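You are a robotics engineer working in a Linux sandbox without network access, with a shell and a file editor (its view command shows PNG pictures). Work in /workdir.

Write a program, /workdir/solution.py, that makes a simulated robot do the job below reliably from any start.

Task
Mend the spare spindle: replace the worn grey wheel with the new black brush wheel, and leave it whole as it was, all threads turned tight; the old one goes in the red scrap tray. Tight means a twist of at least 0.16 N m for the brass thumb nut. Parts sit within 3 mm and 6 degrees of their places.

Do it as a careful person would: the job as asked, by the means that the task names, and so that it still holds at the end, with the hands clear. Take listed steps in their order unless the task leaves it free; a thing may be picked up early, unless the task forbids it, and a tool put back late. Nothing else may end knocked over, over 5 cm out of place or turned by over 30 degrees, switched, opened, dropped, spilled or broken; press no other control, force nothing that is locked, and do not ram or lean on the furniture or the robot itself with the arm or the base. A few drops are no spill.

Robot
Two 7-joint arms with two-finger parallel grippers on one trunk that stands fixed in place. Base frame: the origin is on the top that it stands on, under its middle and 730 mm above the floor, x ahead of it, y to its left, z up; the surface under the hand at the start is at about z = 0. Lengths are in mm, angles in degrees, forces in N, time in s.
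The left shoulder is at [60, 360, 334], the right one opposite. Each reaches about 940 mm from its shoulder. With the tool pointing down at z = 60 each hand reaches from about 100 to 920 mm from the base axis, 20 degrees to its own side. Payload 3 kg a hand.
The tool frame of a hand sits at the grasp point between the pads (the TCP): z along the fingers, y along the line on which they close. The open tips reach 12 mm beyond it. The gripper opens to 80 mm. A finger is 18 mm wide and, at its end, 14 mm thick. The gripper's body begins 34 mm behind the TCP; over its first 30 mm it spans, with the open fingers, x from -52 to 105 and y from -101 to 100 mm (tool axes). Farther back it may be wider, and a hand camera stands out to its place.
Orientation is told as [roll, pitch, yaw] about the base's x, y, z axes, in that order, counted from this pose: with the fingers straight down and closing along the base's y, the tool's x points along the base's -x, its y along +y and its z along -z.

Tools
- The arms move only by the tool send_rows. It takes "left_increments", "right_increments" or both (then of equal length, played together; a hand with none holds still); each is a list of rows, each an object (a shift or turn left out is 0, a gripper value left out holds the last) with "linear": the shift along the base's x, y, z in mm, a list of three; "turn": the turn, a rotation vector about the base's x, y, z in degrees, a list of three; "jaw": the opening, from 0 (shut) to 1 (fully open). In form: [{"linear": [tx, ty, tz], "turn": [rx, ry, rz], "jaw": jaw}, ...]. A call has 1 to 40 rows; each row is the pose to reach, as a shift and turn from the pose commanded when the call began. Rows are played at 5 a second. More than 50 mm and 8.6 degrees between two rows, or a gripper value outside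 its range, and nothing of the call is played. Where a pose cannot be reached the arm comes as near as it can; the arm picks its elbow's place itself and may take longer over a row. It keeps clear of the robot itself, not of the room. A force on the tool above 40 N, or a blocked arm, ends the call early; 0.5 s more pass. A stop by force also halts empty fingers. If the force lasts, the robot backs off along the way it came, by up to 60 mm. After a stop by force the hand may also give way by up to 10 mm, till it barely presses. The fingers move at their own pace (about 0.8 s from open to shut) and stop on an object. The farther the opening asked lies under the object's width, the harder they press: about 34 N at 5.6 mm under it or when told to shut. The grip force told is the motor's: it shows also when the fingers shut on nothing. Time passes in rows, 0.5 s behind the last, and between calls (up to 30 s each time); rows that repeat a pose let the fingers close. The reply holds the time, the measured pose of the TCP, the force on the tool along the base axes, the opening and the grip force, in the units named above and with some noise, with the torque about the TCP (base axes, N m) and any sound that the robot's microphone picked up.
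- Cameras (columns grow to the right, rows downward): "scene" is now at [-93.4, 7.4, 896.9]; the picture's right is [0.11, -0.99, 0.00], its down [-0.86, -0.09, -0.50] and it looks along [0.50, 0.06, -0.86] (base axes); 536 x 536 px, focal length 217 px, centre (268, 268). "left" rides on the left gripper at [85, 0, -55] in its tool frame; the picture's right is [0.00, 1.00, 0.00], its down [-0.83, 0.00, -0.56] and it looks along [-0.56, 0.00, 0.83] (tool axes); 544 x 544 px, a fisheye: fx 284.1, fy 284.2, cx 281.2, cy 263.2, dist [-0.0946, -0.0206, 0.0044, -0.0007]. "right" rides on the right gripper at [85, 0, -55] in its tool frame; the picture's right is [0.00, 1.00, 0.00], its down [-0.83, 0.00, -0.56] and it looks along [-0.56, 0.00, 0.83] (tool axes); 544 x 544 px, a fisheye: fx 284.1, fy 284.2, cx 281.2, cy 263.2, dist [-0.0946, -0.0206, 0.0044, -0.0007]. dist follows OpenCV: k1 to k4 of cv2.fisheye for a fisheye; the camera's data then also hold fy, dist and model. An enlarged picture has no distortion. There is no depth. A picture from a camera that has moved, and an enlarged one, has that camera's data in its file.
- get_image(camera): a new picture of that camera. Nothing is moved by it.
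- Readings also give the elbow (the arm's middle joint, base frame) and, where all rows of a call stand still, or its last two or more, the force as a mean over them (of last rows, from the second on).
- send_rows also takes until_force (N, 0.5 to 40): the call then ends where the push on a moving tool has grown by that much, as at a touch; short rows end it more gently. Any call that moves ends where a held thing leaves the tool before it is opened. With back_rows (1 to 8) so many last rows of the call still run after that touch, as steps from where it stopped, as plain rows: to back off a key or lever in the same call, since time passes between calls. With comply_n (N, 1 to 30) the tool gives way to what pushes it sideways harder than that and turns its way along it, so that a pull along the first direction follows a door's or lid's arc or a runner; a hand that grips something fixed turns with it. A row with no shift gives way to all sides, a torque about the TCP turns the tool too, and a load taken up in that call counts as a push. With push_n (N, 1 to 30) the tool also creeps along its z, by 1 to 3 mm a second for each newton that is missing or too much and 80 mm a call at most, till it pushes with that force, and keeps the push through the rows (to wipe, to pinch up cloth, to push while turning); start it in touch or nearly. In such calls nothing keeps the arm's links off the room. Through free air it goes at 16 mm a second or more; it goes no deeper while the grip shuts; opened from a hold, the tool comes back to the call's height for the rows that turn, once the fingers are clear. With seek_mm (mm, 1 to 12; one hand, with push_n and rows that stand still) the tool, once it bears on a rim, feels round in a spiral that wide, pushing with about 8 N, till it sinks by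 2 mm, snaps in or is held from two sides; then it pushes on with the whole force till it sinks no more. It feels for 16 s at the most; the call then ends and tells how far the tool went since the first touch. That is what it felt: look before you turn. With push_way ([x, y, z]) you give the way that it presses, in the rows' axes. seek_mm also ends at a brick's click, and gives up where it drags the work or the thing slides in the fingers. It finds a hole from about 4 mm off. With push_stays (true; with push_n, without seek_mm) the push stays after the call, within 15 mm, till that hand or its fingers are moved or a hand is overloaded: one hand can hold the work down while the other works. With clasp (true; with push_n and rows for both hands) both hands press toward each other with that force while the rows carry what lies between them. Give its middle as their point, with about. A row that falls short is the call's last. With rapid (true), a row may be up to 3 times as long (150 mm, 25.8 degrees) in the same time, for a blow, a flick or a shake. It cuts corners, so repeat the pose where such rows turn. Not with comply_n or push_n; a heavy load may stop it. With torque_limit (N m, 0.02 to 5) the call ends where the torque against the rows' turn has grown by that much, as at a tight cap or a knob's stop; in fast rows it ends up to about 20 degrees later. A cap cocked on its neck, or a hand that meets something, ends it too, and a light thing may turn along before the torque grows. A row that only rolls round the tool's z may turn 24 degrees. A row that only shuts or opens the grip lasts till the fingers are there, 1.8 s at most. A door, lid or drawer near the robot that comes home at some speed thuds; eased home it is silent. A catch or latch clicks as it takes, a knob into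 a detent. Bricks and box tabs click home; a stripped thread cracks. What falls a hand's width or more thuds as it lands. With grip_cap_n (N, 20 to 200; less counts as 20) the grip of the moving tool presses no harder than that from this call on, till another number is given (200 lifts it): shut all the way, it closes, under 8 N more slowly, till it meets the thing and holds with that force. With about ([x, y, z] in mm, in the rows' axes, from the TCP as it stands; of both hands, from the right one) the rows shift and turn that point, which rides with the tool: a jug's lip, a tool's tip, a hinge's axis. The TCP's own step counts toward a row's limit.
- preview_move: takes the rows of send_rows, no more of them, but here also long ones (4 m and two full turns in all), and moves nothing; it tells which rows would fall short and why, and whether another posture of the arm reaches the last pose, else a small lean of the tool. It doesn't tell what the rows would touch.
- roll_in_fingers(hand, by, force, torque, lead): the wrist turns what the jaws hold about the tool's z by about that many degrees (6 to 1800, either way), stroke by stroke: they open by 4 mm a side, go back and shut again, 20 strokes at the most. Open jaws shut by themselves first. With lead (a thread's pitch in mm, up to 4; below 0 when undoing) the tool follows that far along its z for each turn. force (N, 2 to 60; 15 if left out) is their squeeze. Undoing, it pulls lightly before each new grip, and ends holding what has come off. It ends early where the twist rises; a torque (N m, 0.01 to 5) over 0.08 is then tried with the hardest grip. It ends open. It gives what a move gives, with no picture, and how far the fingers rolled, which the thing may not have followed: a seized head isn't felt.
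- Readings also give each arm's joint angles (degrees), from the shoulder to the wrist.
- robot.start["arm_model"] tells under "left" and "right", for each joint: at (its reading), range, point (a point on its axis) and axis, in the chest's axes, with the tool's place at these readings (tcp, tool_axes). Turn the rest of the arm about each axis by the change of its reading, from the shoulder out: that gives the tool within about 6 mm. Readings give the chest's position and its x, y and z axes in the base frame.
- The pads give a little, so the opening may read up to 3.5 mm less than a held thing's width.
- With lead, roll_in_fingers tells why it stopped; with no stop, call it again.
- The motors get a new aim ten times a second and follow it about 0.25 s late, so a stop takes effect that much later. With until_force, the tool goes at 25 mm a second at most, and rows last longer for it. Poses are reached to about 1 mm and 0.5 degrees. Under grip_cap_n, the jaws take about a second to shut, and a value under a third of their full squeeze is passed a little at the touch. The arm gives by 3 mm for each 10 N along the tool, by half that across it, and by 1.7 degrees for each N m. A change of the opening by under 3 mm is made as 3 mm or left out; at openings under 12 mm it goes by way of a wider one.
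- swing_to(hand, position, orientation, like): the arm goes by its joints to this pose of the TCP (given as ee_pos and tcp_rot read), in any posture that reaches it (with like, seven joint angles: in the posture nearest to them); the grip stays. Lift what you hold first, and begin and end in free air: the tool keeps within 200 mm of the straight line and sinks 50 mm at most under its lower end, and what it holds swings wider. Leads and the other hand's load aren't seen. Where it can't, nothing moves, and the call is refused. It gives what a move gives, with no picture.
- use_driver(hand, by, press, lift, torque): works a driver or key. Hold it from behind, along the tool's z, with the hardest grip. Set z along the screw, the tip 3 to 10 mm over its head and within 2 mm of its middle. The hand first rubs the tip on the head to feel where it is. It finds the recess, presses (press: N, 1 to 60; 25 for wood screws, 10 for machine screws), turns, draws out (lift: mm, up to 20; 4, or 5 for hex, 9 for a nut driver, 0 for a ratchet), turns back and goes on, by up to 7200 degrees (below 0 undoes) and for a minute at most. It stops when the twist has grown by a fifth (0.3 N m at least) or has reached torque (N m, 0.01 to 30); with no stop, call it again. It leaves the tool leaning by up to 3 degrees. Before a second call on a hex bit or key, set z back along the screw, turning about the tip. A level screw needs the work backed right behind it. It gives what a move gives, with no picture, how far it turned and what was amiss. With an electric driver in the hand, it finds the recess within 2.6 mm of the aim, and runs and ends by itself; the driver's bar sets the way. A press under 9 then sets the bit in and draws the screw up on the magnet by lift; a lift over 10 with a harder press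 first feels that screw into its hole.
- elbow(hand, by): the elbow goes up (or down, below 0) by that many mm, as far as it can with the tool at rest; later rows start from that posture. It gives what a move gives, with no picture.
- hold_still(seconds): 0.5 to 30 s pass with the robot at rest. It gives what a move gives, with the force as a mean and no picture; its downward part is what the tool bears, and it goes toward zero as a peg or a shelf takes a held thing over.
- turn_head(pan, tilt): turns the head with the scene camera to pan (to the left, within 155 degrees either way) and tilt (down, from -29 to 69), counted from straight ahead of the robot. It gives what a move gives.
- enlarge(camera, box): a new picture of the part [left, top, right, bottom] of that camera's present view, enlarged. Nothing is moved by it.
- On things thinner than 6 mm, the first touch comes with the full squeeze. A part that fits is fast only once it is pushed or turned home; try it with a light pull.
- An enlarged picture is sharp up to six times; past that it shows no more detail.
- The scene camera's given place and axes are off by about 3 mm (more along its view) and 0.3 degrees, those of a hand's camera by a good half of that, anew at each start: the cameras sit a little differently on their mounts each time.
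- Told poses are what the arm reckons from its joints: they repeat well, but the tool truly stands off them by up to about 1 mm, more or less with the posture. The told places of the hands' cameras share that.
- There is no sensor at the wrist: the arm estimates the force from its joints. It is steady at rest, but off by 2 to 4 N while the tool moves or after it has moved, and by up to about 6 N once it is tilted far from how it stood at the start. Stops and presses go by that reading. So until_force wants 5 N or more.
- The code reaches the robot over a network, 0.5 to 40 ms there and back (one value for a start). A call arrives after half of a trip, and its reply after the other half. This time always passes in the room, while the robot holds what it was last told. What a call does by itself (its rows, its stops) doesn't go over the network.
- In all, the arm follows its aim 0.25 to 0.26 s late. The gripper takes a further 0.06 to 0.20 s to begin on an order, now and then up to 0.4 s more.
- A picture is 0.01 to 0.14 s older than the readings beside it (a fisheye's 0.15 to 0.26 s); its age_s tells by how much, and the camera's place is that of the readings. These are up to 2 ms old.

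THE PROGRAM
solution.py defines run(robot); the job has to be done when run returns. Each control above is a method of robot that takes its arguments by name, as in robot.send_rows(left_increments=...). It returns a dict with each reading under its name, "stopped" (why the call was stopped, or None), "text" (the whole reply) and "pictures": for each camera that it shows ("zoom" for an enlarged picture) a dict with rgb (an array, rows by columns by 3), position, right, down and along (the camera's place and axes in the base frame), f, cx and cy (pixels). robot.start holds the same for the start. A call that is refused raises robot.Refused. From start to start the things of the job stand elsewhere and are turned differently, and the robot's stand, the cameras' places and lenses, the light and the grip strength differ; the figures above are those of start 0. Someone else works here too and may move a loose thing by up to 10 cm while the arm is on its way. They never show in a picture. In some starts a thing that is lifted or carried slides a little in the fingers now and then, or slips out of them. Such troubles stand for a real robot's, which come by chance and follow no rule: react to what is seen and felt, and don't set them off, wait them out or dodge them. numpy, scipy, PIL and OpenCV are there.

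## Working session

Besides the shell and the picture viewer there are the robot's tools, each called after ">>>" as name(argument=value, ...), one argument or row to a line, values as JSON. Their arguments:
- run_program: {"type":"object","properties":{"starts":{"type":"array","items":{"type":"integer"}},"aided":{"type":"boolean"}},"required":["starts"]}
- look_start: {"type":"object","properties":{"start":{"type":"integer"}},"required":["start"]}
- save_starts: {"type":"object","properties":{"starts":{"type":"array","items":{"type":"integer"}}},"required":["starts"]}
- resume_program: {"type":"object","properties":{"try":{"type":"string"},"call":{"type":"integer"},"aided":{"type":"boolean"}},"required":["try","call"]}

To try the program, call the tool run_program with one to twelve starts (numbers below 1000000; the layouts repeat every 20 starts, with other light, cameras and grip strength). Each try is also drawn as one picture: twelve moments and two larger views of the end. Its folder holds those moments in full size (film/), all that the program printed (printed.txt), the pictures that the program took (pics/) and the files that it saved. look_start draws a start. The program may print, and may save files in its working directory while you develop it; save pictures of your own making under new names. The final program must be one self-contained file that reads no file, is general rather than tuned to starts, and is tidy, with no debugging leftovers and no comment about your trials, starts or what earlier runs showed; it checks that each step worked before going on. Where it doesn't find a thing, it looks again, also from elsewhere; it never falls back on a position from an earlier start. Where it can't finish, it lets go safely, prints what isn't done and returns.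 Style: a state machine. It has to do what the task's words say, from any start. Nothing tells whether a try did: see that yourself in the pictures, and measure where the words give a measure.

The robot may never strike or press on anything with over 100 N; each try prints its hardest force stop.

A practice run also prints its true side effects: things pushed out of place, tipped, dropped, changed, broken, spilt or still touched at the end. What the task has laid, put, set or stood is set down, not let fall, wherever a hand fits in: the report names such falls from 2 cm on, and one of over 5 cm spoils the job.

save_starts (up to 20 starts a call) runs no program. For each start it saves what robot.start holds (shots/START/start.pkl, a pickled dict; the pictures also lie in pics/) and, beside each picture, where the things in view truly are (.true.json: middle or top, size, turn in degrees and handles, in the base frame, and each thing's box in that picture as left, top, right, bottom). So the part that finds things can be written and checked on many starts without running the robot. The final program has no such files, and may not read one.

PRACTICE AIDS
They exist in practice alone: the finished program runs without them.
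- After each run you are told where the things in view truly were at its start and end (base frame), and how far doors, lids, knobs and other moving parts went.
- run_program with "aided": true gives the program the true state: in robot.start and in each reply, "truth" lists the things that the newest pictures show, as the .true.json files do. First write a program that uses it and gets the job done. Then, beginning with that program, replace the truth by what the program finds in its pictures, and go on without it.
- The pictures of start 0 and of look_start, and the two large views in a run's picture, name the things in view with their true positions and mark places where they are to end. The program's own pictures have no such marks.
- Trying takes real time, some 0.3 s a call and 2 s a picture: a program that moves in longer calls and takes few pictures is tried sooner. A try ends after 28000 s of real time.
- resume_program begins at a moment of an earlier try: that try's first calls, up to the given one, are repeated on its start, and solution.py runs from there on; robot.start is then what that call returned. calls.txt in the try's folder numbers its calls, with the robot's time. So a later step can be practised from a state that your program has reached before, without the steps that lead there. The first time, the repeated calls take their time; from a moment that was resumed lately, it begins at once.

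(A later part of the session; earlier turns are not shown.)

>>> run_program(
  starts=[0,2,5,10],
  aided=true,
)

```text
start 0: the program ran to its end; ended at 308 s after 212 calls; force stops 0; side effects: none; picture: runs/014_start0/film.png
truly, at the start (base frame, mm): black brush wheel middle [199.0, -290.0, 15.0], turned -84.0 degrees; brown brush wheel middle [185.0, -45.0, 85.0], turned -90.0 degrees; calico mop middle [185.0, -45.0, 131.0], turned -90.0 degrees; clamp flange middle [185.0, -45.0, 151.0], turned -90.0 degrees; brass thumb nut middle [185.0, -45.0, 164.0], turned -90.0 degrees; worn grey wheel middle [185.0, -45.0, 55.0], turned -90.0 degrees; spindle scrap top [275.0, 285.0, 4.0], turned -90.0 degrees; leaflet middle [507.0, -148.0, 133.0], turned -93.0 degrees
truly, at the end (base frame, mm): black brush wheel middle [222.0, -286.0, 15.0], turned -78.0 degrees; brown brush wheel middle [220.0, 110.0, 15.0], turned -90.0 degrees; red spacer middle [325.0, 145.0, 8.0], turned -150.0 degrees; calico mop middle [465.0, 460.0, 15.0], turned -150.0 degrees; clamp flange middle [465.0, 320.0, 5.0], turned -30.0 degrees; brass thumb nut middle [499.0, 215.0, 9.0], turned -94.0 degrees; worn grey wheel middle [272.0, 285.0, 19.0], turned -105.0 degrees; spindle scrap top [275.0, 285.0, 4.0], turned -90.0 degrees; leaflet middle [507.0, -148.0, 133.0], turned -93.0 degrees
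pick_up: the black brush wheel slipped out
search: the left hand did not swing to its pose
recover: send_rows was refused (row 1 steps farther than a row can; nothing moved)
recover: send_rows was refused (row 1 steps farther than a row can; nothing moved)
recover: send_rows was refused (row 1 steps farther than a row can; nothing moved)
recover: send_rows was refused (row 1 steps farther than a row can; nothing moved)
recover: send_rows was refused (row 1 steps farther than a row can; nothing moved)
recover: send_rows was refused (row 1 steps farther than a row can; nothing moved)
recover: send_rows was refused (row 1 steps farther than a row can; nothing moved)
recover: send_rows was refused (row 1 steps farther than a row can; nothing moved)
finish: the left hand did not swing to its pose
Not done: the black brush wheel is not on the spindle; the brown brush wheel is not on the spindle; the red spacer is not on the spindle; the calico mop is not on the spindle; the clamp flange is not on the spindle; the brass thumb nut is not on the spindle; the nut is not tight

start 2: the program ran to its end; ended at 601 s after 390 calls; force stops 0; side effects: none; picture: runs/014_start2/film.png
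truly, at the start (base frame, mm): black brush wheel middle [266.0, -331.0, 15.0], turned -44.0 degrees; brown brush wheel middle [235.0, -45.0, 85.0], turned -90.0 degrees; calico mop middle [235.0, -45.0, 131.0], turned -90.0 degrees; clamp flange middle [235.0, -45.0, 151.0], turned -90.0 degrees; brass thumb nut middle [235.0, -45.0, 164.0], turned -90.0 degrees; worn grey wheel middle [235.0, -45.0, 55.0], turned -90.0 degrees; spindle scrap top [325.0, 285.0, 4.0], turned -90.0 degrees; leaflet middle [554.0, -1.0, 133.0], turned -98.0 degrees
truly, at the end (base frame, mm): black brush wheel middle [235.0, -45.0, 55.0], turned -84.0 degrees; brown brush wheel middle [235.0, -45.0, 85.0], turned -79.0 degrees; red spacer middle [236.0, -45.0, 108.0], turned -79.0 degrees; calico mop middle [235.0, -45.0, 131.0], turned -90.0 degrees; clamp flange middle [236.0, -45.0, 151.0], turned -90.0 degrees; brass thumb nut middle [235.0, -45.0, 164.0], turned -140.0 degrees; worn grey wheel middle [322.0, 286.0, 19.0], turned -75.0 degrees; spindle scrap top [325.0, 285.0, 4.0], turned -90.0 degrees
the nut stands -0.6 mm from where it stood
The spindle is mended.

start 5: the program ran to its end; ended at 606 s after 405 calls; force stops 2, the hardest at 40 N; side effects: none; picture: runs/014_start5/film.png
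truly, at the start (base frame, mm): black brush wheel middle [246.0, -148.0, 15.0], turned -55.0 degrees; brown brush wheel middle [235.0, 5.0, 85.0], turned -90.0 degrees; calico mop middle [235.0, 5.0, 131.0], turned -90.0 degrees; clamp flange middle [235.0, 5.0, 151.0], turned -90.0 degrees; brass thumb nut middle [235.0, 5.0, 164.0], turned -90.0 degrees; worn grey wheel middle [235.0, 5.0, 55.0], turned -90.0 degrees; spindle scrap top [325.0, 335.0, 4.0], turned -90.0 degrees; leaflet middle [462.0, -204.0, 133.0], turned -82.0 degrees; red scrap tray middle [325.0, 335.0, 15.0], turned -90.0 degrees
truly, at the end (base frame, mm): black brush wheel middle [235.0, 5.0, 55.0], turned -104.0 degrees; brown brush wheel middle [235.0, 5.0, 85.0], turned -81.0 degrees; calico mop middle [235.0, 5.0, 131.0], turned -81.0 degrees; clamp flange middle [235.0, 5.0, 151.0], turned -121.0 degrees; brass thumb nut middle [235.0, 5.0, 164.0], turned 130.0 degrees; worn grey wheel middle [324.0, 336.0, 19.0], turned -32.0 degrees; spindle scrap top [325.0, 335.0, 4.0], turned -90.0 degrees; leaflet middle [462.0, -204.0, 133.0], turned -82.0 degrees
tighten: the stroke was stopped
the nut stands -0.2 mm from where it stood
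The spindle is mended.

start 10: the program ran to its end; ended at 1717 s after 1450 calls; force stops 0; side effects: none; picture: runs/014_start10/film.png
truly, at the start (base frame, mm): black brush wheel middle [289.0, -499.0, 15.0], turned 14.0 degrees; brown brush wheel middle [285.0, -145.0, 85.0], turned -90.0 degrees; calico mop middle [285.0, -145.0, 131.0], turned -90.0 degrees; clamp flange middle [285.0, -145.0, 151.0], turned -90.0 degrees; brass thumb nut middle [285.0, -145.0, 164.0], turned -90.0 degrees; worn grey wheel middle [285.0, -145.0, 55.0], turned -90.0 degrees; spindle scrap top [375.0, 185.0, 4.0], turned -90.0 degrees; leaflet middle [563.0, -142.0, 133.0], turned -105.0 degrees
truly, at the end (base frame, mm): black brush wheel middle [325.0, -447.0, 15.0], turned 15.0 degrees; brown brush wheel middle [535.0, 391.0, 15.0], turned -150.0 degrees; red spacer middle [395.0, 40.0, 8.0], turned -167.0 degrees; calico mop middle [570.0, 214.0, 15.0], turned -30.0 degrees; clamp flange middle [149.0, 75.0, 5.0], turned -120.0 degrees; brass thumb nut middle [290.0, 5.0, 9.0], turned -175.0 degrees; worn grey wheel middle [372.0, 185.0, 19.0], turned -90.0 degrees; spindle scrap top [375.0, 185.0, 4.0], turned -90.0 degrees
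pick_up: the black brush wheel slipped out
pick_up: the black brush wheel slipped out
pick_up: the black brush wheel slipped out
pick_up: the black brush wheel slipped out
pick_up: the black brush wheel slipped out
Not done: the black brush wheel is not on the spindle; the brown brush wheel is not on the spindle; the red spacer is not on the spindle; the calico mop is not on the spindle; the clamp flange is not on the spindle; the brass thumb nut is not on the spindle; the nut is not tight
```

```bash
cd /workdir; ls; wc -l src/*; cat src/a_facts.py src/b_vision.py
```

```text
dev
pics
runs
shots
solution.py
src
start0
  128 src/a_facts.py
  238 src/b_vision.py
  248 src/c_plan.py
  172 src/d_hand.py
  503 src/e_job.py
 1289 total
"""Mend the spare spindle: the worn grey wheel goes in the scrap tray, the black one takes its place.

Lengths are in mm, angles in degrees, forces in N, and places in the robot's base frame.
"""
import itertools
from collections import Counter
from dataclasses import dataclass, field

import cv2
import numpy as np
from scipy import ndimage, optimize, signal
from scipy.spatial.transform import Rotation


# ---------------------------------------------------------------------------- the things of the job

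@dataclass(frozen=True)
class Colour:
    """A colour as logarithms of red/green, blue/green and brightness, less those of the table."""
    mean: tuple
    spread: tuple


TABLE = Colour((0.0, 0.0, 0.0), (0.06, 0.08, 2.0))
PAPER = Colour((0.14, 0.07, 0.3), (0.06, 0.08, 0.8))
BRASS = Colour((0.33, -0.9, 0.0), (0.18, 0.4, 1.0))
STEEL = Colour((0.13, 0.14, 0.0), (0.08, 0.1, 1.0))
WOOD = Colour((0.34, -0.27, 0.2), (0.1, 0.12, 0.5))
CALICO = Colour((0.14, 0.05, 0.5), (0.08, 0.1, 0.35))
RED = Colour((0.85, 0.1, -0.5), (0.35, 0.2, 0.7))
BROWN_BRISTLE = Colour((0.55, -0.2, -0.7), (0.2, 0.25, 0.5))
GREY_BRISTLE = Colour((0.13, 0.1, -0.2), (0.1, 0.12, 0.5))
BLACK_BRISTLE = Colour((0.14, 0.12, -1.0), (0.12, 0.15, 0.4))

LEAN = 47.0             # leaning so far, the hand's body passes beside the shaft


@dataclass(frozen=True)
class Part:
    """A round part with a bore. The fingers hold its hub; a wheel has a wider disc under the hub."""
    name: str
    height: float
    hub: float          # radius
    hub_colour: Colour
    grip: float         # height of the TCP over the part's top while it is held
    lean: float = LEAN
    disc_colour: Colour = None

    @property
    def radius(self):
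        return DISC_RADIUS if self.disc_colour else self.hub


DISC_RADIUS, DISC_DEPTH, BORE_RADIUS = 49.0, 12.0, 6.5
NUT = Part('brass thumb nut', 17.0, 17.55, BRASS, -3.0, lean=0.0)
FLANGE = Part('clamp flange', 9.0, 24.0, STEEL, 7.5)
MOP = Part('calico mop', 30.0, 21.0, WOOD, 4.5, disc_colour=CALICO)
SPACER = Part('red spacer', 16.0, 15.0, RED, 3.0)
BROWN = Part('brown brush wheel', 30.0, 21.0, WOOD, 4.5, disc_colour=BROWN_BRISTLE)
GREY = Part('worn grey wheel', 30.0, 21.0, STEEL, 4.5, disc_colour=GREY_BRISTLE)
BLACK = Part('black brush wheel', 30.0, 21.0, WOOD, 4.5, disc_colour=BLACK_BRISTLE)
AS_FOUND = [GREY, BROWN, SPACER, MOP, FLANGE, NUT]
MENDED = [BLACK, BROWN, SPACER, MOP, FLANGE, NUT]

SHOULDER_Z, SHAFT_TIP_Z, SHAFT_RADIUS, NUT_TOP_Z, PITCH = 40.0, 166.0, 6.0, 172.6, 1.5
PLATE_HALF = (55.0, 75.0)
TRAY_HALF, TRAY_HEIGHT, TRAY_FLOOR = 80.0, 30.0, 4.0
LEAFLET_HALF, LEAFLET_DEPTH, LEAFLET_HEIGHT, LEAFLET_SLANT = 210.0, 193.0, 265.0, 134.0

HOVER = 45.0            # over a grip, for a last look
CARRY_Z = 215.0         # a held part clears the shaft
SWING_Z = 340.0         # a swinging hand clears everything on the table


class Trouble(Exception):
    """A step did not work out as it should."""


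class Slipped(Trouble):
    """The held part has left the fingers."""


# ---------------------------------------------------------------------------- geometry

UP = np.array([0.0, 0.0, 1.0])
FINGERS_DOWN = np.diag([-1.0, 1.0, -1.0])


def at(xy, z):
    """Points from their places on the table and their heights."""
    xy = np.asarray(xy, float)[..., :2]
    z = np.asarray(z, float)[..., None]
    shape = np.broadcast_shapes(xy.shape[:-1], z.shape[:-1])
    return np.concatenate([np.broadcast_to(xy, shape + (2,)), np.broadcast_to(z, shape + (1,))], -1)


def heading(angle):
    """Level unit vectors."""
    angle = np.radians(angle)
    return np.stack([np.cos(angle), np.sin(angle), np.zeros_like(angle)], -1)


def tool_axes(azimuth, lean):
    """Tool axes, as columns, with the camera's side toward azimuth and the fingers leaning that way."""
    ahead, lean = heading(azimuth), np.radians(lean)
    z = ahead * np.sin(lean) - UP * np.cos(lean)
    x = ahead * np.cos(lean) + UP * np.sin(lean)
    return np.stack([x, np.cross(z, x), z], -1)


def turn_between(start, end):
    """Rotation vectors, in degrees about the base's axes."""
    change = end @ np.swapaxes(start, -1, -2)
    return Rotation.from_matrix(change.reshape(-1, 3, 3)).as_rotvec(degrees=True).reshape(change.shape[:-1])


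def grip_place(xy, azimuth, lean):
    """Where the TCP stands when the lowest corner of the pads is abreast of an axis at xy."""
    return np.asarray(xy)[..., :2] - 2.5 * lean / LEAN * heading(azimuth)[..., :2]


def length(vectors):
    return np.linalg.norm(vectors, axis=-1)


def wrapped(angle):
    return (angle + 180.0) % 360.0 - 180.0


# ---------------------------------------------------------------------------- seeing

class View:
    """A picture and the camera that took it."""

    def __init__(self, picture, shift=0.0):
        self.picture = picture
        self.rgb = picture['rgb'].astype(np.float32)
        self.position = np.array(picture['position']) + shift
        self.axes = np.array([picture['right'], picture['down'], picture['along']])

    def pixels(self, points):
        """Columns and rows at which points show."""
        picture = self.picture
        x, y, z = np.moveaxis((points - self.position) @ self.axes.T, -1, 0)
        if picture.get('model') == 'fisheye':
            aside = np.hypot(x, y) + 1e-9
            angle = np.arctan2(aside, z)
            scale = angle * np.polyval([*picture['dist'][::-1], 1.0], np.minimum(angle, 1.3) ** 2) / aside
        else:
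            scale = 1.0 / np.maximum(z, 1e-3)
        return np.stack([picture['cx'] + picture['f'] * x * scale,
                         picture['cy'] + picture.get('fy', picture['f']) * y * scale], -1)

    def grain(self, point):
        """How many mm of a level plane one pixel covers there."""
        corners = self.pixels(point + np.array([[0.0, 0.0, 0.0], [1.0, 0.0, 0.0], [0.0, 1.0, 0.0]]))
        return abs(np.linalg.det(corners[1:] - corners[0]) + 1e-9) ** -0.5

    def sample(self, image, points):
        """The values of an image of this view at a table of points; 0 where they are out of view."""
        where = np.clip(self.pixels(points) - 0.5, -9.0, 9999.0).astype(np.float32)
        return cv2.remap(image, where, None, cv2.INTER_LINEAR)

    def box_round(self, centre, half):
        """The square of this picture that shows a level square round a point."""
        corners = self.pixels(centre + half * np.array([[1, 1, 0], [1, -1, 0], [-1, 1, 0], [-1, -1, 0]]))
        size = min(self.rgb.shape[:2])
        side = float(np.clip(np.ptp(corners, axis=0).max(), size / 6, size * 0.7))
        left, top = np.clip(self.pixels(centre) - side / 2, 0, size - side - 1)
        return [int(left), int(top), int(left + side), int(top + side)]


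class Plan:
    """A level square as a view shows it, drawn to scale: rows along x, columns along y."""

    def __init__(self, view, centre, half, finest):
        grain = view.grain(centre)
        self.step = max(finest, min(0.8 * grain, 4.0 * finest))
        ticks = np.arange(-int(half / self.step), int(half / self.step) + 1) * self.step
        self.points = centre + at(np.stack(np.meshgrid(ticks, ticks, indexing='ij'), -1), 0.0)
        smooth = cv2.GaussianBlur(view.rgb, (0, 0), max(0.5, 0.45 * self.step / grain))
        self.logs = np.log(view.sample(smooth, self.points) + 3.0)
        self.seen = view.sample(np.ones(smooth.shape[:2], np.float32), self.points) > 0.99
        self._tones = None

    @property
    def tones(self):
        """Colours against the table's, which takes out the light and the camera's cast."""
        if self._tones is None:
            red, green, blue = np.moveaxis(cv2.GaussianBlur(self.logs, (0, 0), 0.8), -1, 0)
            tones = np.stack([red - green, blue - green, green], -1)
            hues = tones[self.seen & (green > 3.3)][:, :2]
            if len(hues) < 100:
                raise Trouble('the place is out of view')
            table = np.median(hues[hues[:, 0] <= np.quantile(hues[:, 0], 0.25)], 0)
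            for _ in range(4):
                near = length((hues - table) / TABLE.spread[:2]) < 1.0
                table = hues[near].mean(0) if near.any() else table
            tones[..., :2] -= table
            weight = self.seen * np.exp(-0.5 * length(tones[..., :2] / TABLE.spread[:2]) ** 4) + 1e-6
            reach = int(110.0 / self.step) | 1
            tones[..., 2] -= cv2.blur(weight * green, (reach, reach)) / cv2.blur(weight, (reach, reach))
            self._tones = tones
        return self._tones

    def like(self, colour):
        """From 0 to 1: how like this colour each point is."""
        return self.seen * np.exp(-0.35 * length((self.tones - colour.mean) / colour.spread) ** 2)

    def table(self):
        return np.clip((self.like(TABLE) - 0.3) / 0.35, 0.0, 1.0).astype(np.float32)

    def _polar(self, radius):
        ticks = np.arange(-int(radius / self.step) - 3, int(radius / self.step) + 4) * self.step
        offsets = ticks[:, None] + 1j * ticks[None, :]
        return np.abs(offsets), np.angle(offsets)

    def zone(self, values, inner, outer):
        """The mean of the values in a ring round each point."""
        distance, _ = self._polar(outer)
        ring = (distance >= inner) & (distance <= outer)
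        return signal.fftconvolve(values, ring / ring.sum(), 'same')

    def rings(self, radii):
        """From 0 to 1 for each radius: how much of such a circle round each point is an edge."""
        along_x, along_y = (ndimage.gaussian_filter(self.logs, (1, 1, 0), order) for order in ((1, 0, 0), (0, 1, 0)))
        slope = along_x + 1j * along_y
        edges = (slope ** 2).sum(-1) / ((np.abs(slope) ** 2).sum(-1) + 0.03 ** 2)
        edges *= ndimage.binary_erosion(self.seen, iterations=3)
        for radius in radii:
            distance, angle = self._polar(radius)
            ring = np.exp(-0.5 * ((distance - radius) / (0.7 * self.step)) ** 2)
            yield signal.fftconvolve(edges, ring * np.exp(-2j * angle) / ring.sum(), 'same').real

    def best(self, scores, centre, reach):
        """The highest score within reach of the centre, and its point."""
        scores = np.where(length(self.points[..., :2] - centre[:2]) <= reach, scores, -np.inf)
        index = np.unravel_index(scores.argmax(), scores.shape)
        return scores[index], self.points[index]


def spot_part(view, part, centre, reach, allowed=None):
    """Seeks a part with its top at the centre's height, by outline and colours: score and place."""
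    plan = Plan(view, centre, reach + part.radius + 25.0, 0.7)
    outline, bore = plan.rings((part.hub, BORE_RADIUS))
    marks = [0.6 * outline + 0.4 * bore, plan.zone(plan.like(part.hub_colour), BORE_RADIUS + 2.0, part.hub - 2.0)]
    if part.disc_colour:
        marks.append(plan.zone(plan.like(part.disc_colour), part.hub + 8.0, DISC_RADIUS - 7.0))
    else:
        marks.append(0.25 + plan.zone(plan.table(), part.hub + 8.0, part.hub + 16.0))
    scores = np.prod(np.clip(marks, 0.0, 1.0), 0) ** (1 / 3) * np.clip(marks[0] / 0.45, 0.0, 1.0)
    return plan.best(scores if allowed is None else scores * allowed(plan.points), centre, reach)


def spot_spindle(view, centre, reach, allowed):
    """Seeks the nut on top of the mop: score and place."""
    nut = Plan(view, at(centre, NUT_TOP_Z), reach + 60.0, 1.5)
    mop = Plan(view, at(centre, Bench().top_of(MOP) - DISC_DEPTH), reach + 60.0, nut.step)
    marks = [next(nut.rings((NUT.hub,))), nut.zone(nut.like(BRASS), BORE_RADIUS + 2.0, NUT.hub - 2.0),
             next(mop.rings((DISC_RADIUS,))), mop.zone(mop.like(CALICO), 36.0, DISC_RADIUS - 3.0)]
    return nut.best(np.prod(np.clip(marks, 0.0, 1.0), 0) ** 0.25 * allowed(nut.points), centre, reach)


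def spot_tray(view, centre, reach):
    """Seeks the red square, of which a part may be hidden: score, place and yaw."""
    plan = Plan(view, centre, reach + 130.0, 2.5)
    red = np.clip((plan.tones[..., 0] - 0.35) / 0.2, 0.0, 1.0) * (plan.tones[..., 1] > -0.15)
    evidence = red * plan.seen - plan.table()
    ticks = np.arange(-int(145.0 / plan.step), int(145.0 / plan.step) + 1) * plan.step
    offsets = at(np.stack(np.meshgrid(ticks, ticks, indexing='ij'), -1), 0.0)
    found = []
    for yaw in np.arange(-45.0, 45.0, 5.0):
        out = np.maximum(np.abs(offsets @ heading(yaw)), np.abs(offsets @ heading(yaw + 90.0))) - TRAY_HALF
        inside, outside = (out < 0.0) & (out > -20.0), (out > 6.0) & (out < 22.0)
        marks = [signal.fftconvolve(evidence, band / band.sum(), 'same') for band in (inside, outside)]
        found.append((*plan.best(np.sqrt(np.maximum(marks[0], 0.0) * np.maximum(-marks[1], 0.0)), centre, reach), yaw))
    return max(found, key=lambda entry: entry[0])


def spot_table(view):
    """The table's far, left and right edges, and the leaflet's foot and yaw (None if it is not seen)."""
    plan = Plan(view, np.array([400.0, -100.0, 0.0]), 850.0, 5.0)
    table = plan.table()
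    pieces, _ = ndimage.label(ndimage.binary_opening(table > 0.5, iterations=2))
    sizes = np.bincount(pieces.ravel())
    top = plan.points[(sizes[pieces] > 0.25 * sizes[1:].max()) & (pieces > 0)]
    ahead = top[top[:, 0] > 250.0]
    edges = np.quantile(ahead[:, 0], 0.998), np.quantile(ahead[:, 1], 0.998), np.quantile(ahead[:, 1], 0.002)

    def table_at(feet, yaw, spots):
        """How much table shows at spots given as (back from the foot, across, up)."""
        points = at(feet, 0.0)[:, None] + np.array(spots) @ np.array([heading(yaw), heading(yaw + 90.0), UP])
        behind = view.position + (points - view.position) * view.position[2] / (view.position[2] - points[..., 2:])
        cells = (behind - plan.points[0, 0]) / plan.step
        return cv2.remap(table, cells[..., 1::-1].astype(np.float32), None, cv2.INTER_LINEAR).mean(1)

    slant, across = LEAFLET_SLANT / LEAFLET_HEIGHT, np.linspace(-1.0, 1.0, 15) * (LEAFLET_HALF - 8.0)
    face = [(slant * up, side, up) for up in (6.0, 15.0) for side in across]
    face += [(slant * up, side, up) for up in (30.0, 50.0, 70.0, 90.0) for side in across[[0, -1]]]
    front = [(back, side, 0.0) for back in (-7.0, -16.0) for side in across]
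    flanks = [(slant * up, way * (LEAFLET_HALF + out), up) for up in (0.0, 15.0, 30.0, 50.0) for way in (-1, 1)
              for out in (8.0, 20.0)]
    feet = np.stack([a.ravel() for a in np.meshgrid(np.arange(250.0, edges[0] - 80.0, 5.0),
                                                    np.arange(edges[2], edges[1], 8.0))], 1)
    best = (0.45, None, 0.0)
    for yaw in np.arange(-45.0, 46.0, 3.0):
        scores = (table_at(feet, yaw, front) + table_at(feet, yaw, flanks)) / 2 - 1.5 * table_at(feet, yaw, face)
        best = max(best, (scores.max(), feet[scores.argmax()], yaw), key=lambda entry: entry[0])
    return edges, best[1:]


def gauge_top(view, part, guess, reach, rises=(0.0,)):
    """Measures the middle of a part's top from the edges of hub and bore: (share of edge found, point).

    It lies within reach of the guess, and is sought at these heights over it. Its distance from the camera comes
    from its size.
    """
    def at_rise(rise):
        centre = guess + rise * UP
        plan = Plan(view, centre, reach + part.hub + 4.0, 0.4)
        return plan.best(sum(plan.rings((part.hub, BORE_RADIUS))), centre, reach)

    top = max(map(at_rise, rises), key=lambda entry: entry[0])[1]
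    logs = np.log(cv2.GaussianBlur(view.rgb, (0, 0), 0.8) + 12.0)
    spokes = np.tile(heading(np.arange(0.0, 360.0, 4.0)), (2, 1))
    radii = np.repeat([part.hub, BORE_RADIUS], len(spokes) // 2)
    slack = max(0.12, 0.5 * view.grain(top)) + 0.2 * (part is NUT) * (radii == part.hub)
    for window in (1.5, 0.8):
        steps = np.linspace(-window, window, 31)
        points = top + (radii[:, None] + steps)[..., None] * spokes[:, None]
        contrast = length(np.gradient(ndimage.gaussian_filter1d(view.sample(logs, points), 1.0, axis=1), axis=1))
        peak = contrast.argmax(1)
        clear = (peak > 0) & (peak < len(steps) - 1) & (contrast.max(1) > 0.04 * window / 15 / view.grain(top) / 3)
        rays = points[np.arange(len(peak)), peak] - view.position

        def misfit(middle):
            edge = view.position + rays * (middle[2] - view.position[2]) / rays[:, 2:]
            return ((length(edge - middle) - radii) / slack)[clear]

        if clear.sum() < 20:
            return 0.0, top
        top = optimize.least_squares(misfit, top, loss='cauchy').x
    return np.sum(np.abs(misfit(top)) < 1.5) / len(radii), top


def along_ray(view, point, z):
    """The point at height z that shows where this one does."""
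    return view.position + (point - view.position) * (z - view.position[2]) / (point[2] - view.position[2])


def sight_axis(sightings):
    """From the nut's top as seen in several poses: where its axis is, and how the camera is off on its mount.

    A sighting is a view, the tool's axes and the point seen. All lines of sight have to meet at the nut's height.
    """
    def misfit(unknown):
        gaps = []
        for view, tool, point in sightings:
            shift = tool @ unknown[2:]
            gaps += [*(along_ray(view, point, NUT_TOP_Z - shift[2]) + shift)[:2] - unknown[:2],
                     0.3 * (point[2] + shift[2] - NUT_TOP_Z)]
        return gaps

    unknown = optimize.least_squares(misfit, np.r_[sightings[0][2][:2], 0.0, 0.0, 0.0]).x
    return unknown[:2], unknown[2:]
```

```bash
cd /workdir; cat src/c_plan.py src/d_hand.py
```

```text
# ---------------------------------------------------------------------------- the arms' reach

class Arm:
    """Kinematics of one arm, for many postures at once."""

    HAND = np.array(            # balls in the tool frame: x, y, z, radius
        [[0, y, 0, 15] for y in (-36, 36)] + [[0, y, -62, 34] for y in (-72, -36, 0, 36, 72)]
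        + [[-38, 0, -60, 24], [94, 0, -64, 24], [58, 0, -80, 18]]
        + [[0, 0, z, 48] for z in (-125, -170, -215, -260)], float)
    LINKS = [(3, 4, 0.0, 70), (3, 4, 0.25, 65), (3, 4, 0.5, 65), (3, 4, 0.75, 65), (3, 4, 1.0, 62),
             (4, 6, 0.5, 55)]   # balls between two joints: from, to, share of the way, radius
    WRIST_BULGE = 60.0

    def __init__(self, model, chest):
        self.zero = np.array(model['at'])
        self.low, self.high = np.array(model['range']).T
        self.points = np.array(model['point']) + chest
        self.axes = np.array(model['axis']) / length(model['axis'])[:, None]
        self.tcp = np.array(model['tcp']) + chest
        self.tool = np.array(model['tool_axes']).T
        self.shoulder = self.points[0, :2]
        self.radii = np.r_[self.HAND[:, 3], [link[3] for link in self.LINKS], 55, 55]

    def forward(self, joints):
        """TCP, tool axes, and a point and the axis of each joint."""
        turn, shift = np.tile(np.eye(3), (len(joints), 1, 1)), np.zeros((len(joints), 3))
        points, axes = [], []
        for point, axis, angle in zip(self.points, self.axes, (joints - self.zero).T):
            points.append(turn @ point + shift)
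            axes.append(turn @ axis)
            turn = turn @ Rotation.from_rotvec(angle[:, None] * axis, degrees=True).as_matrix()
            shift = points[-1] - turn @ point
        return turn @ self.tcp + shift, turn @ self.tool, np.stack(points, 1), np.stack(axes, 1)

    def solve(self, joints, position, tool, rounds, stiff=None):
        """The nearest joint angles for these poses, and by how many mm they miss them."""
        lever = 300.0
        for left in range(rounds, -1, -1):
            tcp, now, points, axes = self.forward(joints)
            error = np.hstack([(position - tcp) / lever, np.radians(turn_between(now, tool))])
            if left == 0:
                return joints, lever * length(error)
            effect = np.concatenate([np.cross(axes, tcp[:, None] - points) / lever, axes], 2)
            if stiff is not None:
                effect[:, stiff] = 0.0
            normal = np.swapaxes(effect, 1, 2) @ effect + 2e-3 * np.eye(6)
            step = np.degrees(effect @ np.linalg.solve(normal, error[..., None]))[..., 0]
            joints = joints + step / np.maximum(1.0, np.abs(step).max(1, keepdims=True) / 25.0)

    def postures(self, position, tool, swivel):
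        """Elbow-up joint angles for these poses, with the upper arm rolled by swivel."""
        joints = np.tile([0.0, 10.0, 0.0, 125.0, 0.0, 55.0, 0.0], (len(position), 1))
        joints[:, 2] = swivel
        wrist = (position - 150.0 * tool[..., 2])[:, :2] - self.shoulder
        joints[:, 0] = np.degrees(np.arctan2(wrist[:, 1], wrist[:, 0])) * np.sign(self.axes[0, 2]) - swivel
        _, now, _, axes = self.forward(joints)
        side = np.einsum('ij,ij->i', np.cross(now[..., 1], tool[..., 1]), axes[:, 6])
        joints[:, 6] = np.degrees(np.arctan2(side, np.einsum('ij,ij->i', now[..., 1], tool[..., 1])))
        joints, _ = self.solve(joints, position, tool, 16, stiff=2)
        middle = (self.low + self.high) / 2
        return middle + wrapped(joints - middle)

    def balls(self, joints):
        """Centres of the balls that wrap the hand, the wrist and the forearm."""
        tcp, tool, points, axes = self.forward(joints)
        hand = tcp[:, None] + np.einsum('nij,kj->nki', tool, self.HAND[:, :3])
        links = [points[:, a] + share * (points[:, b] - points[:, a]) for a, b, share, _ in self.LINKS]
        links += [points[:, 5] + way * self.WRIST_BULGE * axes[:, 5] for way in (-1, 1)]
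        return np.concatenate([hand, np.stack(links, 1)], 1)

    def margin(self, joints):
        return np.minimum(joints - self.low, self.high - joints).min(-1)


def off_post(points, xy, radius, top, bottom=0.0):
    """Distance from an upright cylinder."""
    return beyond(length(points[..., :2] - xy) - radius, np.maximum(points[..., 2] - top, bottom - points[..., 2]))


def off_box(points, xy, yaw, half, top):
    """Distance from a box that stands on the table."""
    offset = points - at(xy, 0.0)
    return beyond(beyond(np.abs(offset @ heading(yaw)) - half[0], np.abs(offset @ heading(yaw + 90.0)) - half[1]),
                  points[..., 2] - top)


def beyond(one, other):
    """Distance from a corner, given the distances beyond its two faces."""
    return np.hypot(np.maximum(one, 0), np.maximum(other, 0)) + np.minimum(np.maximum(one, other), 0)


@dataclass
class Bench:
    """What is known to be where."""
    spindle: np.ndarray = None
    tray: np.ndarray = None
    tray_yaw: float = 0.0
    leaflet: np.ndarray = None          # middle of its front foot
    leaflet_yaw: float = 0.0            # from its front to its back
    far_edge: float = None
    left_edge: float = None
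    right_edge: float = None
    stack: list = field(default_factory=lambda: list(AS_FOUND))
    loose: dict = field(default_factory=dict)       # part: the middle of its top
    taken: list = field(default_factory=list)       # places where something unknown was felt

    def top_of(self, part):
        """Height of a part's top when it sits on the spindle."""
        if part is NUT:
            return NUT_TOP_Z
        order = AS_FOUND if part is GREY else MENDED
        return SHOULDER_Z + sum(p.height for p in order[:order.index(part) + 1])

    def off_spindle(self, points):
        wheels = max([self.top_of(p) for p in self.stack if p.disc_colour], default=SHOULDER_Z)
        return np.minimum.reduce([off_box(points, self.spindle, 0.0, PLATE_HALF, 20.0),
                                  off_post(points, self.spindle, DISC_RADIUS, wheels),
                                  off_post(points, self.spindle, FLANGE.hub, NUT_TOP_Z)])

    def off_tray(self, points):
        return off_box(points, self.tray, self.tray_yaw, (TRAY_HALF, TRAY_HALF), TRAY_HEIGHT)

    def off_leaflet(self, points):
        if self.leaflet is None:
            return np.full(points.shape[:-1], np.inf)
        back = heading(self.leaflet_yaw)
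        box = off_box(points, self.leaflet + back[:2] * LEAFLET_DEPTH / 2, self.leaflet_yaw,
                      (LEAFLET_DEPTH / 2, LEAFLET_HALF), LEAFLET_HEIGHT)
        face = (LEAFLET_SLANT * UP - LEAFLET_HEIGHT * back) / np.hypot(LEAFLET_SLANT, LEAFLET_HEIGHT)
        return np.maximum(box, (points - at(self.leaflet, 0.0)) @ face)

    def off_room(self, points):
        """Distance from the walls, the next bench and the leaflet."""
        return np.minimum.reduce([self.far_edge - points[..., 0], points[..., 1] - self.right_edge,
                                  beyond(self.left_edge - points[..., 1], points[..., 2] - LEAFLET_HEIGHT),
                                  self.off_leaflet(points)])

    def off_things(self, points, but=()):
        """Distance from the spindle, the tray and the loose parts, but for those that are named."""
        gaps = [off_post(points, top[:2], part.radius, top[2]) for part, top in self.loose.items() if part not in but]
        gaps += [off_post(points, xy, DISC_RADIUS, TRAY_HEIGHT) for xy in self.taken]
        gaps += [off(points) for name, off in (('spindle', self.off_spindle), ('tray', self.off_tray))
                 if name not in but]
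        return np.minimum.reduce(gaps + [np.full(points.shape[:-1], np.inf)])


@dataclass
class Stance:
    """A way for one hand to work at a place."""
    side: str
    azimuth: float
    lean: float
    aside: np.ndarray       # from the place to where the hand rises past CARRY_Z
    joints: np.ndarray      # up there, at SWING_Z
    ease: float


class Planner:
    """Rates moves by their ease: 0 is touching or at a joint's stop, 1 is comfortable."""

    EASY_ANGLE, EASY_GAP, BEST_EASE, LEAST_EASE = 14.0, 25.0, 1.6, 0.15
    MAST = [(75.0, 0.0, 150.0), (25.0, 0.0, np.inf)]        # radius, bottom, top
    ARM_BASE = [(100.0, 0.0, 140.0), (82.0, 0.0, 460.0), (125.0, 240.0, 440.0)]

    def __init__(self, start, bench):
        chest = np.array(start['chest position'])
        self.arms = {side: Arm(start['arm_model'][side], chest) for side in ('left', 'right')}
        self.bench = bench

    def off_body(self, points):
        posts = [(np.zeros(2), self.MAST)] + [(arm.shoulder, self.ARM_BASE) for arm in self.arms.values()]
        return np.minimum.reduce([off_post(points, xy, radius, top, bottom)
                                  for xy, shape in posts for radius, bottom, top in shape])

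    def trace(self, side, joints, path, but=(), load=0.0):
        """Follows poses (positions, tool axes) from these joint angles: their ease, and the last angles.

        The hand may come near the things named in but; load is the radius of what it holds.
        """
        arm, bench = self.arms[side], self.bench
        ease = np.full(len(joints), self.BEST_EASE)
        for position, tool in path:
            joints, miss = arm.solve(joints, position, tool, 4)
            balls = arm.balls(joints)
            gap = np.minimum.reduce([bench.off_room(balls), bench.off_things(balls, but), self.off_body(balls)])
            gap = np.minimum((gap - arm.radii).min(1), bench.off_room(position) - load)
            ease = np.minimum.reduce([ease, arm.margin(joints) / self.EASY_ANGLE, gap / self.EASY_GAP, 2.0 - miss / 3.0])
        return ease, joints

    def stances(self, sides, xy, z, leans, but=(), near=None, turn=0.0):
        """Ways to come down on xy as far as z and to turn there, the best first.

        Of ways that are alike in ease, those with joint angles near the given ones come first. Beside a shoulder,
        the hand may come in from farther out.
        """
        azimuth, swivel = (a.ravel() for a in np.meshgrid(np.arange(-180.0, 180.0, 10.0), [-35.0, 0.0, 35.0, 70.0]))
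        outward = min((xy[:2] - arm.shoulder for arm in self.arms.values()), key=length)
        asides = [np.zeros(2)]
        if length(outward) < 300.0 and 'spindle' not in but:
            asides += [far * (outward / length(outward) + [ahead, 0.0]) for far, ahead in ((60.0, 0.0), (60.0, 1.0))]
        found = []
        for side, lean, aside in itertools.product(sides, leans, asides):
            place, tool = grip_place(xy, azimuth, lean), tool_axes(azimuth, lean)
            low = self.arms[side].postures(at(place, z), tool, swivel)
            rise = [at(place, z)] + [at(place + share * aside, z + HOVER + share * (CARRY_Z - z - HOVER))
                                     for share in np.linspace(0.0, 1.0, 4)] + [at(place + aside, SWING_Z)]
            ease, high = self.trace(side, low, [(position, tool) for position in rise], but)
            if turn:
                round_it = [(at(place, z), tool_axes(azimuth + a, lean)) for a in np.linspace(0.0, turn, 10)]
                ease = np.minimum(ease, self.trace(side, low, round_it, but)[0])
            cost = np.abs(swivel) / 300.0 + length(aside) / 400.0 + (0.0 if near is None else length(high - near) / 400.0)
            found += [(ease[i] - cost[i], Stance(side, azimuth[i], lean, aside, high[i], ease[i]))
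                      for i in np.flatnonzero(ease > self.LEAST_EASE)]
        return [stance for _, stance in sorted(found, key=lambda entry: -entry[0])]

    def carries(self, hand, part, places, azimuths, z, but=()):
        """Ease of carrying the held part to each of these places and azimuths, and of lowering it there."""
        goal = grip_place(places, azimuths, hand.lean)
        tool = tool_axes(azimuths, hand.lean)
        path = [(at(hand.aim[:2] + share * (goal - hand.aim[:2]), CARRY_Z),
                 tool_axes(hand.azimuth + share * (azimuths - hand.azimuth), hand.lean))
                for share in np.linspace(0.0, 1.0, 7)[1:]]
        ease, over = self.trace(hand.side, np.tile(hand.joints, (len(goal), 1)), path, ('spindle', part), part.radius)
        for heights in (np.linspace(CARRY_Z, z, 4)[1:], [SWING_Z]):
            leg = [(at(goal, h), tool) for h in heights]
            ease = np.minimum(ease, self.trace(hand.side, over, leg, (part, *but), part.radius)[0])
        return ease

    def free_places(self, part):
        """Places on the table with room for this part, and how much room they leave."""
        bench = self.bench
        x, y = np.meshgrid(np.arange(150.0, bench.far_edge, 35.0), np.arange(bench.right_edge, bench.left_edge, 35.0))
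        points = at(np.stack([x.ravel(), y.ravel()], 1), 0.0)
        room = np.minimum.reduce([bench.off_room(points) - 30.0, self.off_body(points) - 30.0,
                                  bench.off_things(points, (part,))]) - part.radius
        return points[room > 20.0, :2], room[room > 20.0]

    def parkings(self, hand, part):
        """Places and azimuths at which the held part can be set down, the best first."""
        places, room = self.free_places(part)
        reach = length(places - self.arms['left'].shoulder)
        cost = length(places - self.bench.spindle) / 500.0 + np.abs(reach - 480.0) / 500.0 - np.minimum(room, 60.0) / 80.0
        index, turn = (a.ravel() for a in np.meshgrid(np.argsort(cost)[:90], np.arange(-120.0, 121.0, 30.0)))
        ease = self.carries(hand, part, places[index], hand.azimuth + turn, part.height + part.grip)
        order = np.argsort(cost[index] + np.abs(turn) / 400.0 - ease)
        return [(places[index[i]], hand.azimuth + turn[i]) for i in order if ease[i] > self.LEAST_EASE]


# ---------------------------------------------------------------------------- moving

class Link:
    """Calls the robot and keeps its newest readings."""

    def __init__(self, robot):
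        self.robot, self.readings = robot, dict(robot.start)

    def call(self, name, **arguments):
        try:
            reply = getattr(self.robot, name)(**arguments)
        except self.robot.Refused as refusal:
            raise Trouble(f'{name} was refused ({refusal})') from refusal
        self.readings.update(reply)
        return reply

    def picture(self, camera, box=None):
        if box is None:
            return self.call('get_image', camera=camera)['pictures'][camera]
        return self.call('enlarge', camera=camera, box=box)['pictures']['zoom']


class Hand:
    """One hand and its camera. Its commanded pose is a place (aim), an azimuth and a lean."""

    ROW_TURN, ROW_ROLL, MOST_ROWS = 8.0, 23.0, 40
    FREE_STEP, CARRY_STEP, SLIDE_STEP, TOUCH_STEP = 40.0, 25.0, 5.0, 1.5
    REST_JOINTS = [0.0, -25.0, 0.0, 125.0, 0.0, 80.0, 0.0]

    def __init__(self, link, side):
        self.link, self.side = link, side
        self.held = None
        self.resting = False
        self.azimuth = 0.0
        self.lean = float(np.degrees(np.arccos(np.clip(-self.tool[2, 2], -1.0, 1.0))))
        self.take_stock()
        self.lens = link.robot.start['pictures'][side]
        view = View(self.lens)
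        self.mount = (view.position - self.position) @ self.tool, view.axes @ self.tool
        self.camera_shift = np.zeros(3)

    def reading(self, name):
        return np.array(self.link.readings[f'{self.side}_{name}'], float)

    position = property(lambda self: self.reading('ee_pos'))
    joints = property(lambda self: self.reading('joint angles'))
    width = property(lambda self: float(self.reading('width')))
    force = property(lambda self: self.reading('ft_force'))

    @property
    def tool(self):
        return Rotation.from_euler('xyz', self.reading('tcp_rot'), degrees=True).as_matrix() @ FINGERS_DOWN

    def take_stock(self):
        """Takes the measured pose as the commanded one, as the robot does after a stop."""
        self.aim, self.aim_tool = self.position, self.tool
        self.azimuth += wrapped(np.degrees(np.arctan2(self.tool[0, 1], -self.tool[1, 1])) - self.azimuth)

    def grips(self, part):
        return -4.0 < self.width - 2.0 * part.hub < 2.5

    def check_hold(self, reply):
        if self.held and not self.grips(self.held):
            part, self.held = self.held, None
            self.take_stock()
            raise Slipped(f'the {part.name} slipped out', part)

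    def rows(self, poses):
        return [{'linear': (position - self.aim).tolist(),
                 'turn': turn_between(self.aim_tool, tool_axes(azimuth, self.lean)).tolist()}
                for position, azimuth in poses]

    def path(self, targets, step, turn=ROW_TURN):
        """Poses, a step apart, along straight lines through the targets (place, azimuth)."""
        poses, (position, azimuth) = [], (self.aim, self.azimuth)
        for goal, facing in targets:
            count = int(np.ceil(max(length(goal - position) / step, abs(facing - azimuth) / turn, 1e-6)))
            poses += [(position + share * (goal - position), azimuth + share * (facing - azimuth))
                      for share in np.arange(1, count + 1) / count]
            position, azimuth = goal, facing
        return poses

    def play(self, poses, jaw=None, **options):
        """Plays the poses, and tells why the robot stopped short of the last, if it did."""
        self.resting = False
        for first in range(0, len(poses), self.MOST_ROWS):
            batch = poses[first:first + self.MOST_ROWS]
            rows = [row if jaw is None else {**row, 'jaw': jaw} for row in self.rows(batch)]
            start = self.aim
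            reply = self.link.call('send_rows', **{f'{self.side}_increments': rows}, **options)
            self.check_hold(reply)
            self.aim, self.azimuth = batch[-1]
            self.aim_tool = tool_axes(self.azimuth, self.lean)
            if reply['stopped']:
                if 'as far along as the tool got' in reply['stopped']:
                    way = (self.aim - start) / length(self.aim - start)
                    self.aim = start + way * ((self.position - start) @ way)
                else:
                    self.azimuth = batch[len(batch) // 2][1]
                    self.take_stock()
                return reply['stopped']
            if 'push_n' in options:
                self.aim = at(self.aim, self.position[2])
            if length(self.position - self.aim) > 7.0 or length(turn_between(self.tool, self.aim_tool)) > 4.0:
                self.take_stock()
                raise Trouble(f'the {self.side} hand fell short of its pose')
        return None

    def travel(self, *targets, jaw=None):
        """Goes through free air, by places or by pairs of a place and an azimuth."""
        targets = [target if isinstance(target, tuple) else (target, self.azimuth) for target in targets]
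        stopped = self.play(self.path(targets, self.CARRY_STEP if self.held else self.FREE_STEP), jaw)
        if stopped:
            raise Trouble(f'the {self.side} hand was stopped on its way ({stopped})')
        self.aim = self.aim + 0.3 * (self.position - self.aim)

    def feel_to(self, z, force, step):
        """Goes straight up or down, unless it meets this force. Tells whether it got there."""
        return not self.play(self.path([(at(self.aim, z), self.azimuth)], step), until_force=force)

    def roll(self, angle, rise=0.0, jaw=None, pivot=None, turn=ROW_ROLL, **options):
        """Turns the upright tool round its own axis or round an upright one at the pivot."""
        poses = self.path([(self.aim + rise * UP, self.azimuth + angle)], self.FREE_STEP, turn)
        if pivot is not None:
            arm = at(self.aim, 0.0) - at(pivot, 0.0)
            poses = [(position - arm + Rotation.from_euler('z', azimuth - self.azimuth, degrees=True).apply(arm), azimuth)
                     for position, azimuth in poses]
        return self.play(poses, jaw, **options)

    def set_jaw(self, jaw):
        if jaw > 0.0:
            self.held = None
        self.play([(self.aim, self.azimuth)] * 2, jaw)

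    def take(self, part):
        """Shuts the fingers, and tells whether they hold something as wide as the part."""
        self.set_jaw(0.0)
        self.held = part if self.grips(part) else None
        return self.held is part

    def can_follow(self, *targets):
        rows = self.rows(self.path(targets, 120.0, 30.0))
        return not any('fall short' in name for name in
                       self.link.call('preview_move', **{f'{self.side}_increments': rows}))

    def swing(self, position, azimuth, lean, joints):
        tool = tool_axes(azimuth, lean)
        angles = Rotation.from_matrix(tool @ FINGERS_DOWN).as_euler('xyz', degrees=True)
        reply = self.link.call('swing_to', hand=self.side, position=position.tolist(), orientation=angles.tolist(),
                               like=[float(angle) for angle in joints])
        self.resting, self.azimuth, self.lean = False, azimuth, lean
        self.take_stock()
        self.check_hold(reply)
        if reply['stopped'] or length(self.position - position) > 7.0:
            raise Trouble(f'the {self.side} hand did not swing to its pose')
        self.aim, self.aim_tool, self.azimuth = position, tool, azimuth

    def rest(self):
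        """Swings out of the way, and out of the head camera's view of the table."""
        if not self.resting:
            self.swing(np.array([430.0, 400.0 if self.side == 'left' else -400.0, 470.0]), 180.0, 0.0, self.REST_JOINTS)
            self.resting = True

    def look(self, centre, half):
        """An enlarged view of a level square round a point."""
        self.check_hold(self.link.call('hold_still', seconds=0.5))
        right, down, along = self.mount[1] @ self.tool.T
        whole = View({**self.lens, 'position': self.position + self.tool @ self.mount[0],
                      'right': right, 'down': down, 'along': along}, self.tool @ self.camera_shift)
        return View(self.link.picture(self.side, whole.box_round(centre, half)), self.tool @ self.camera_shift)
```

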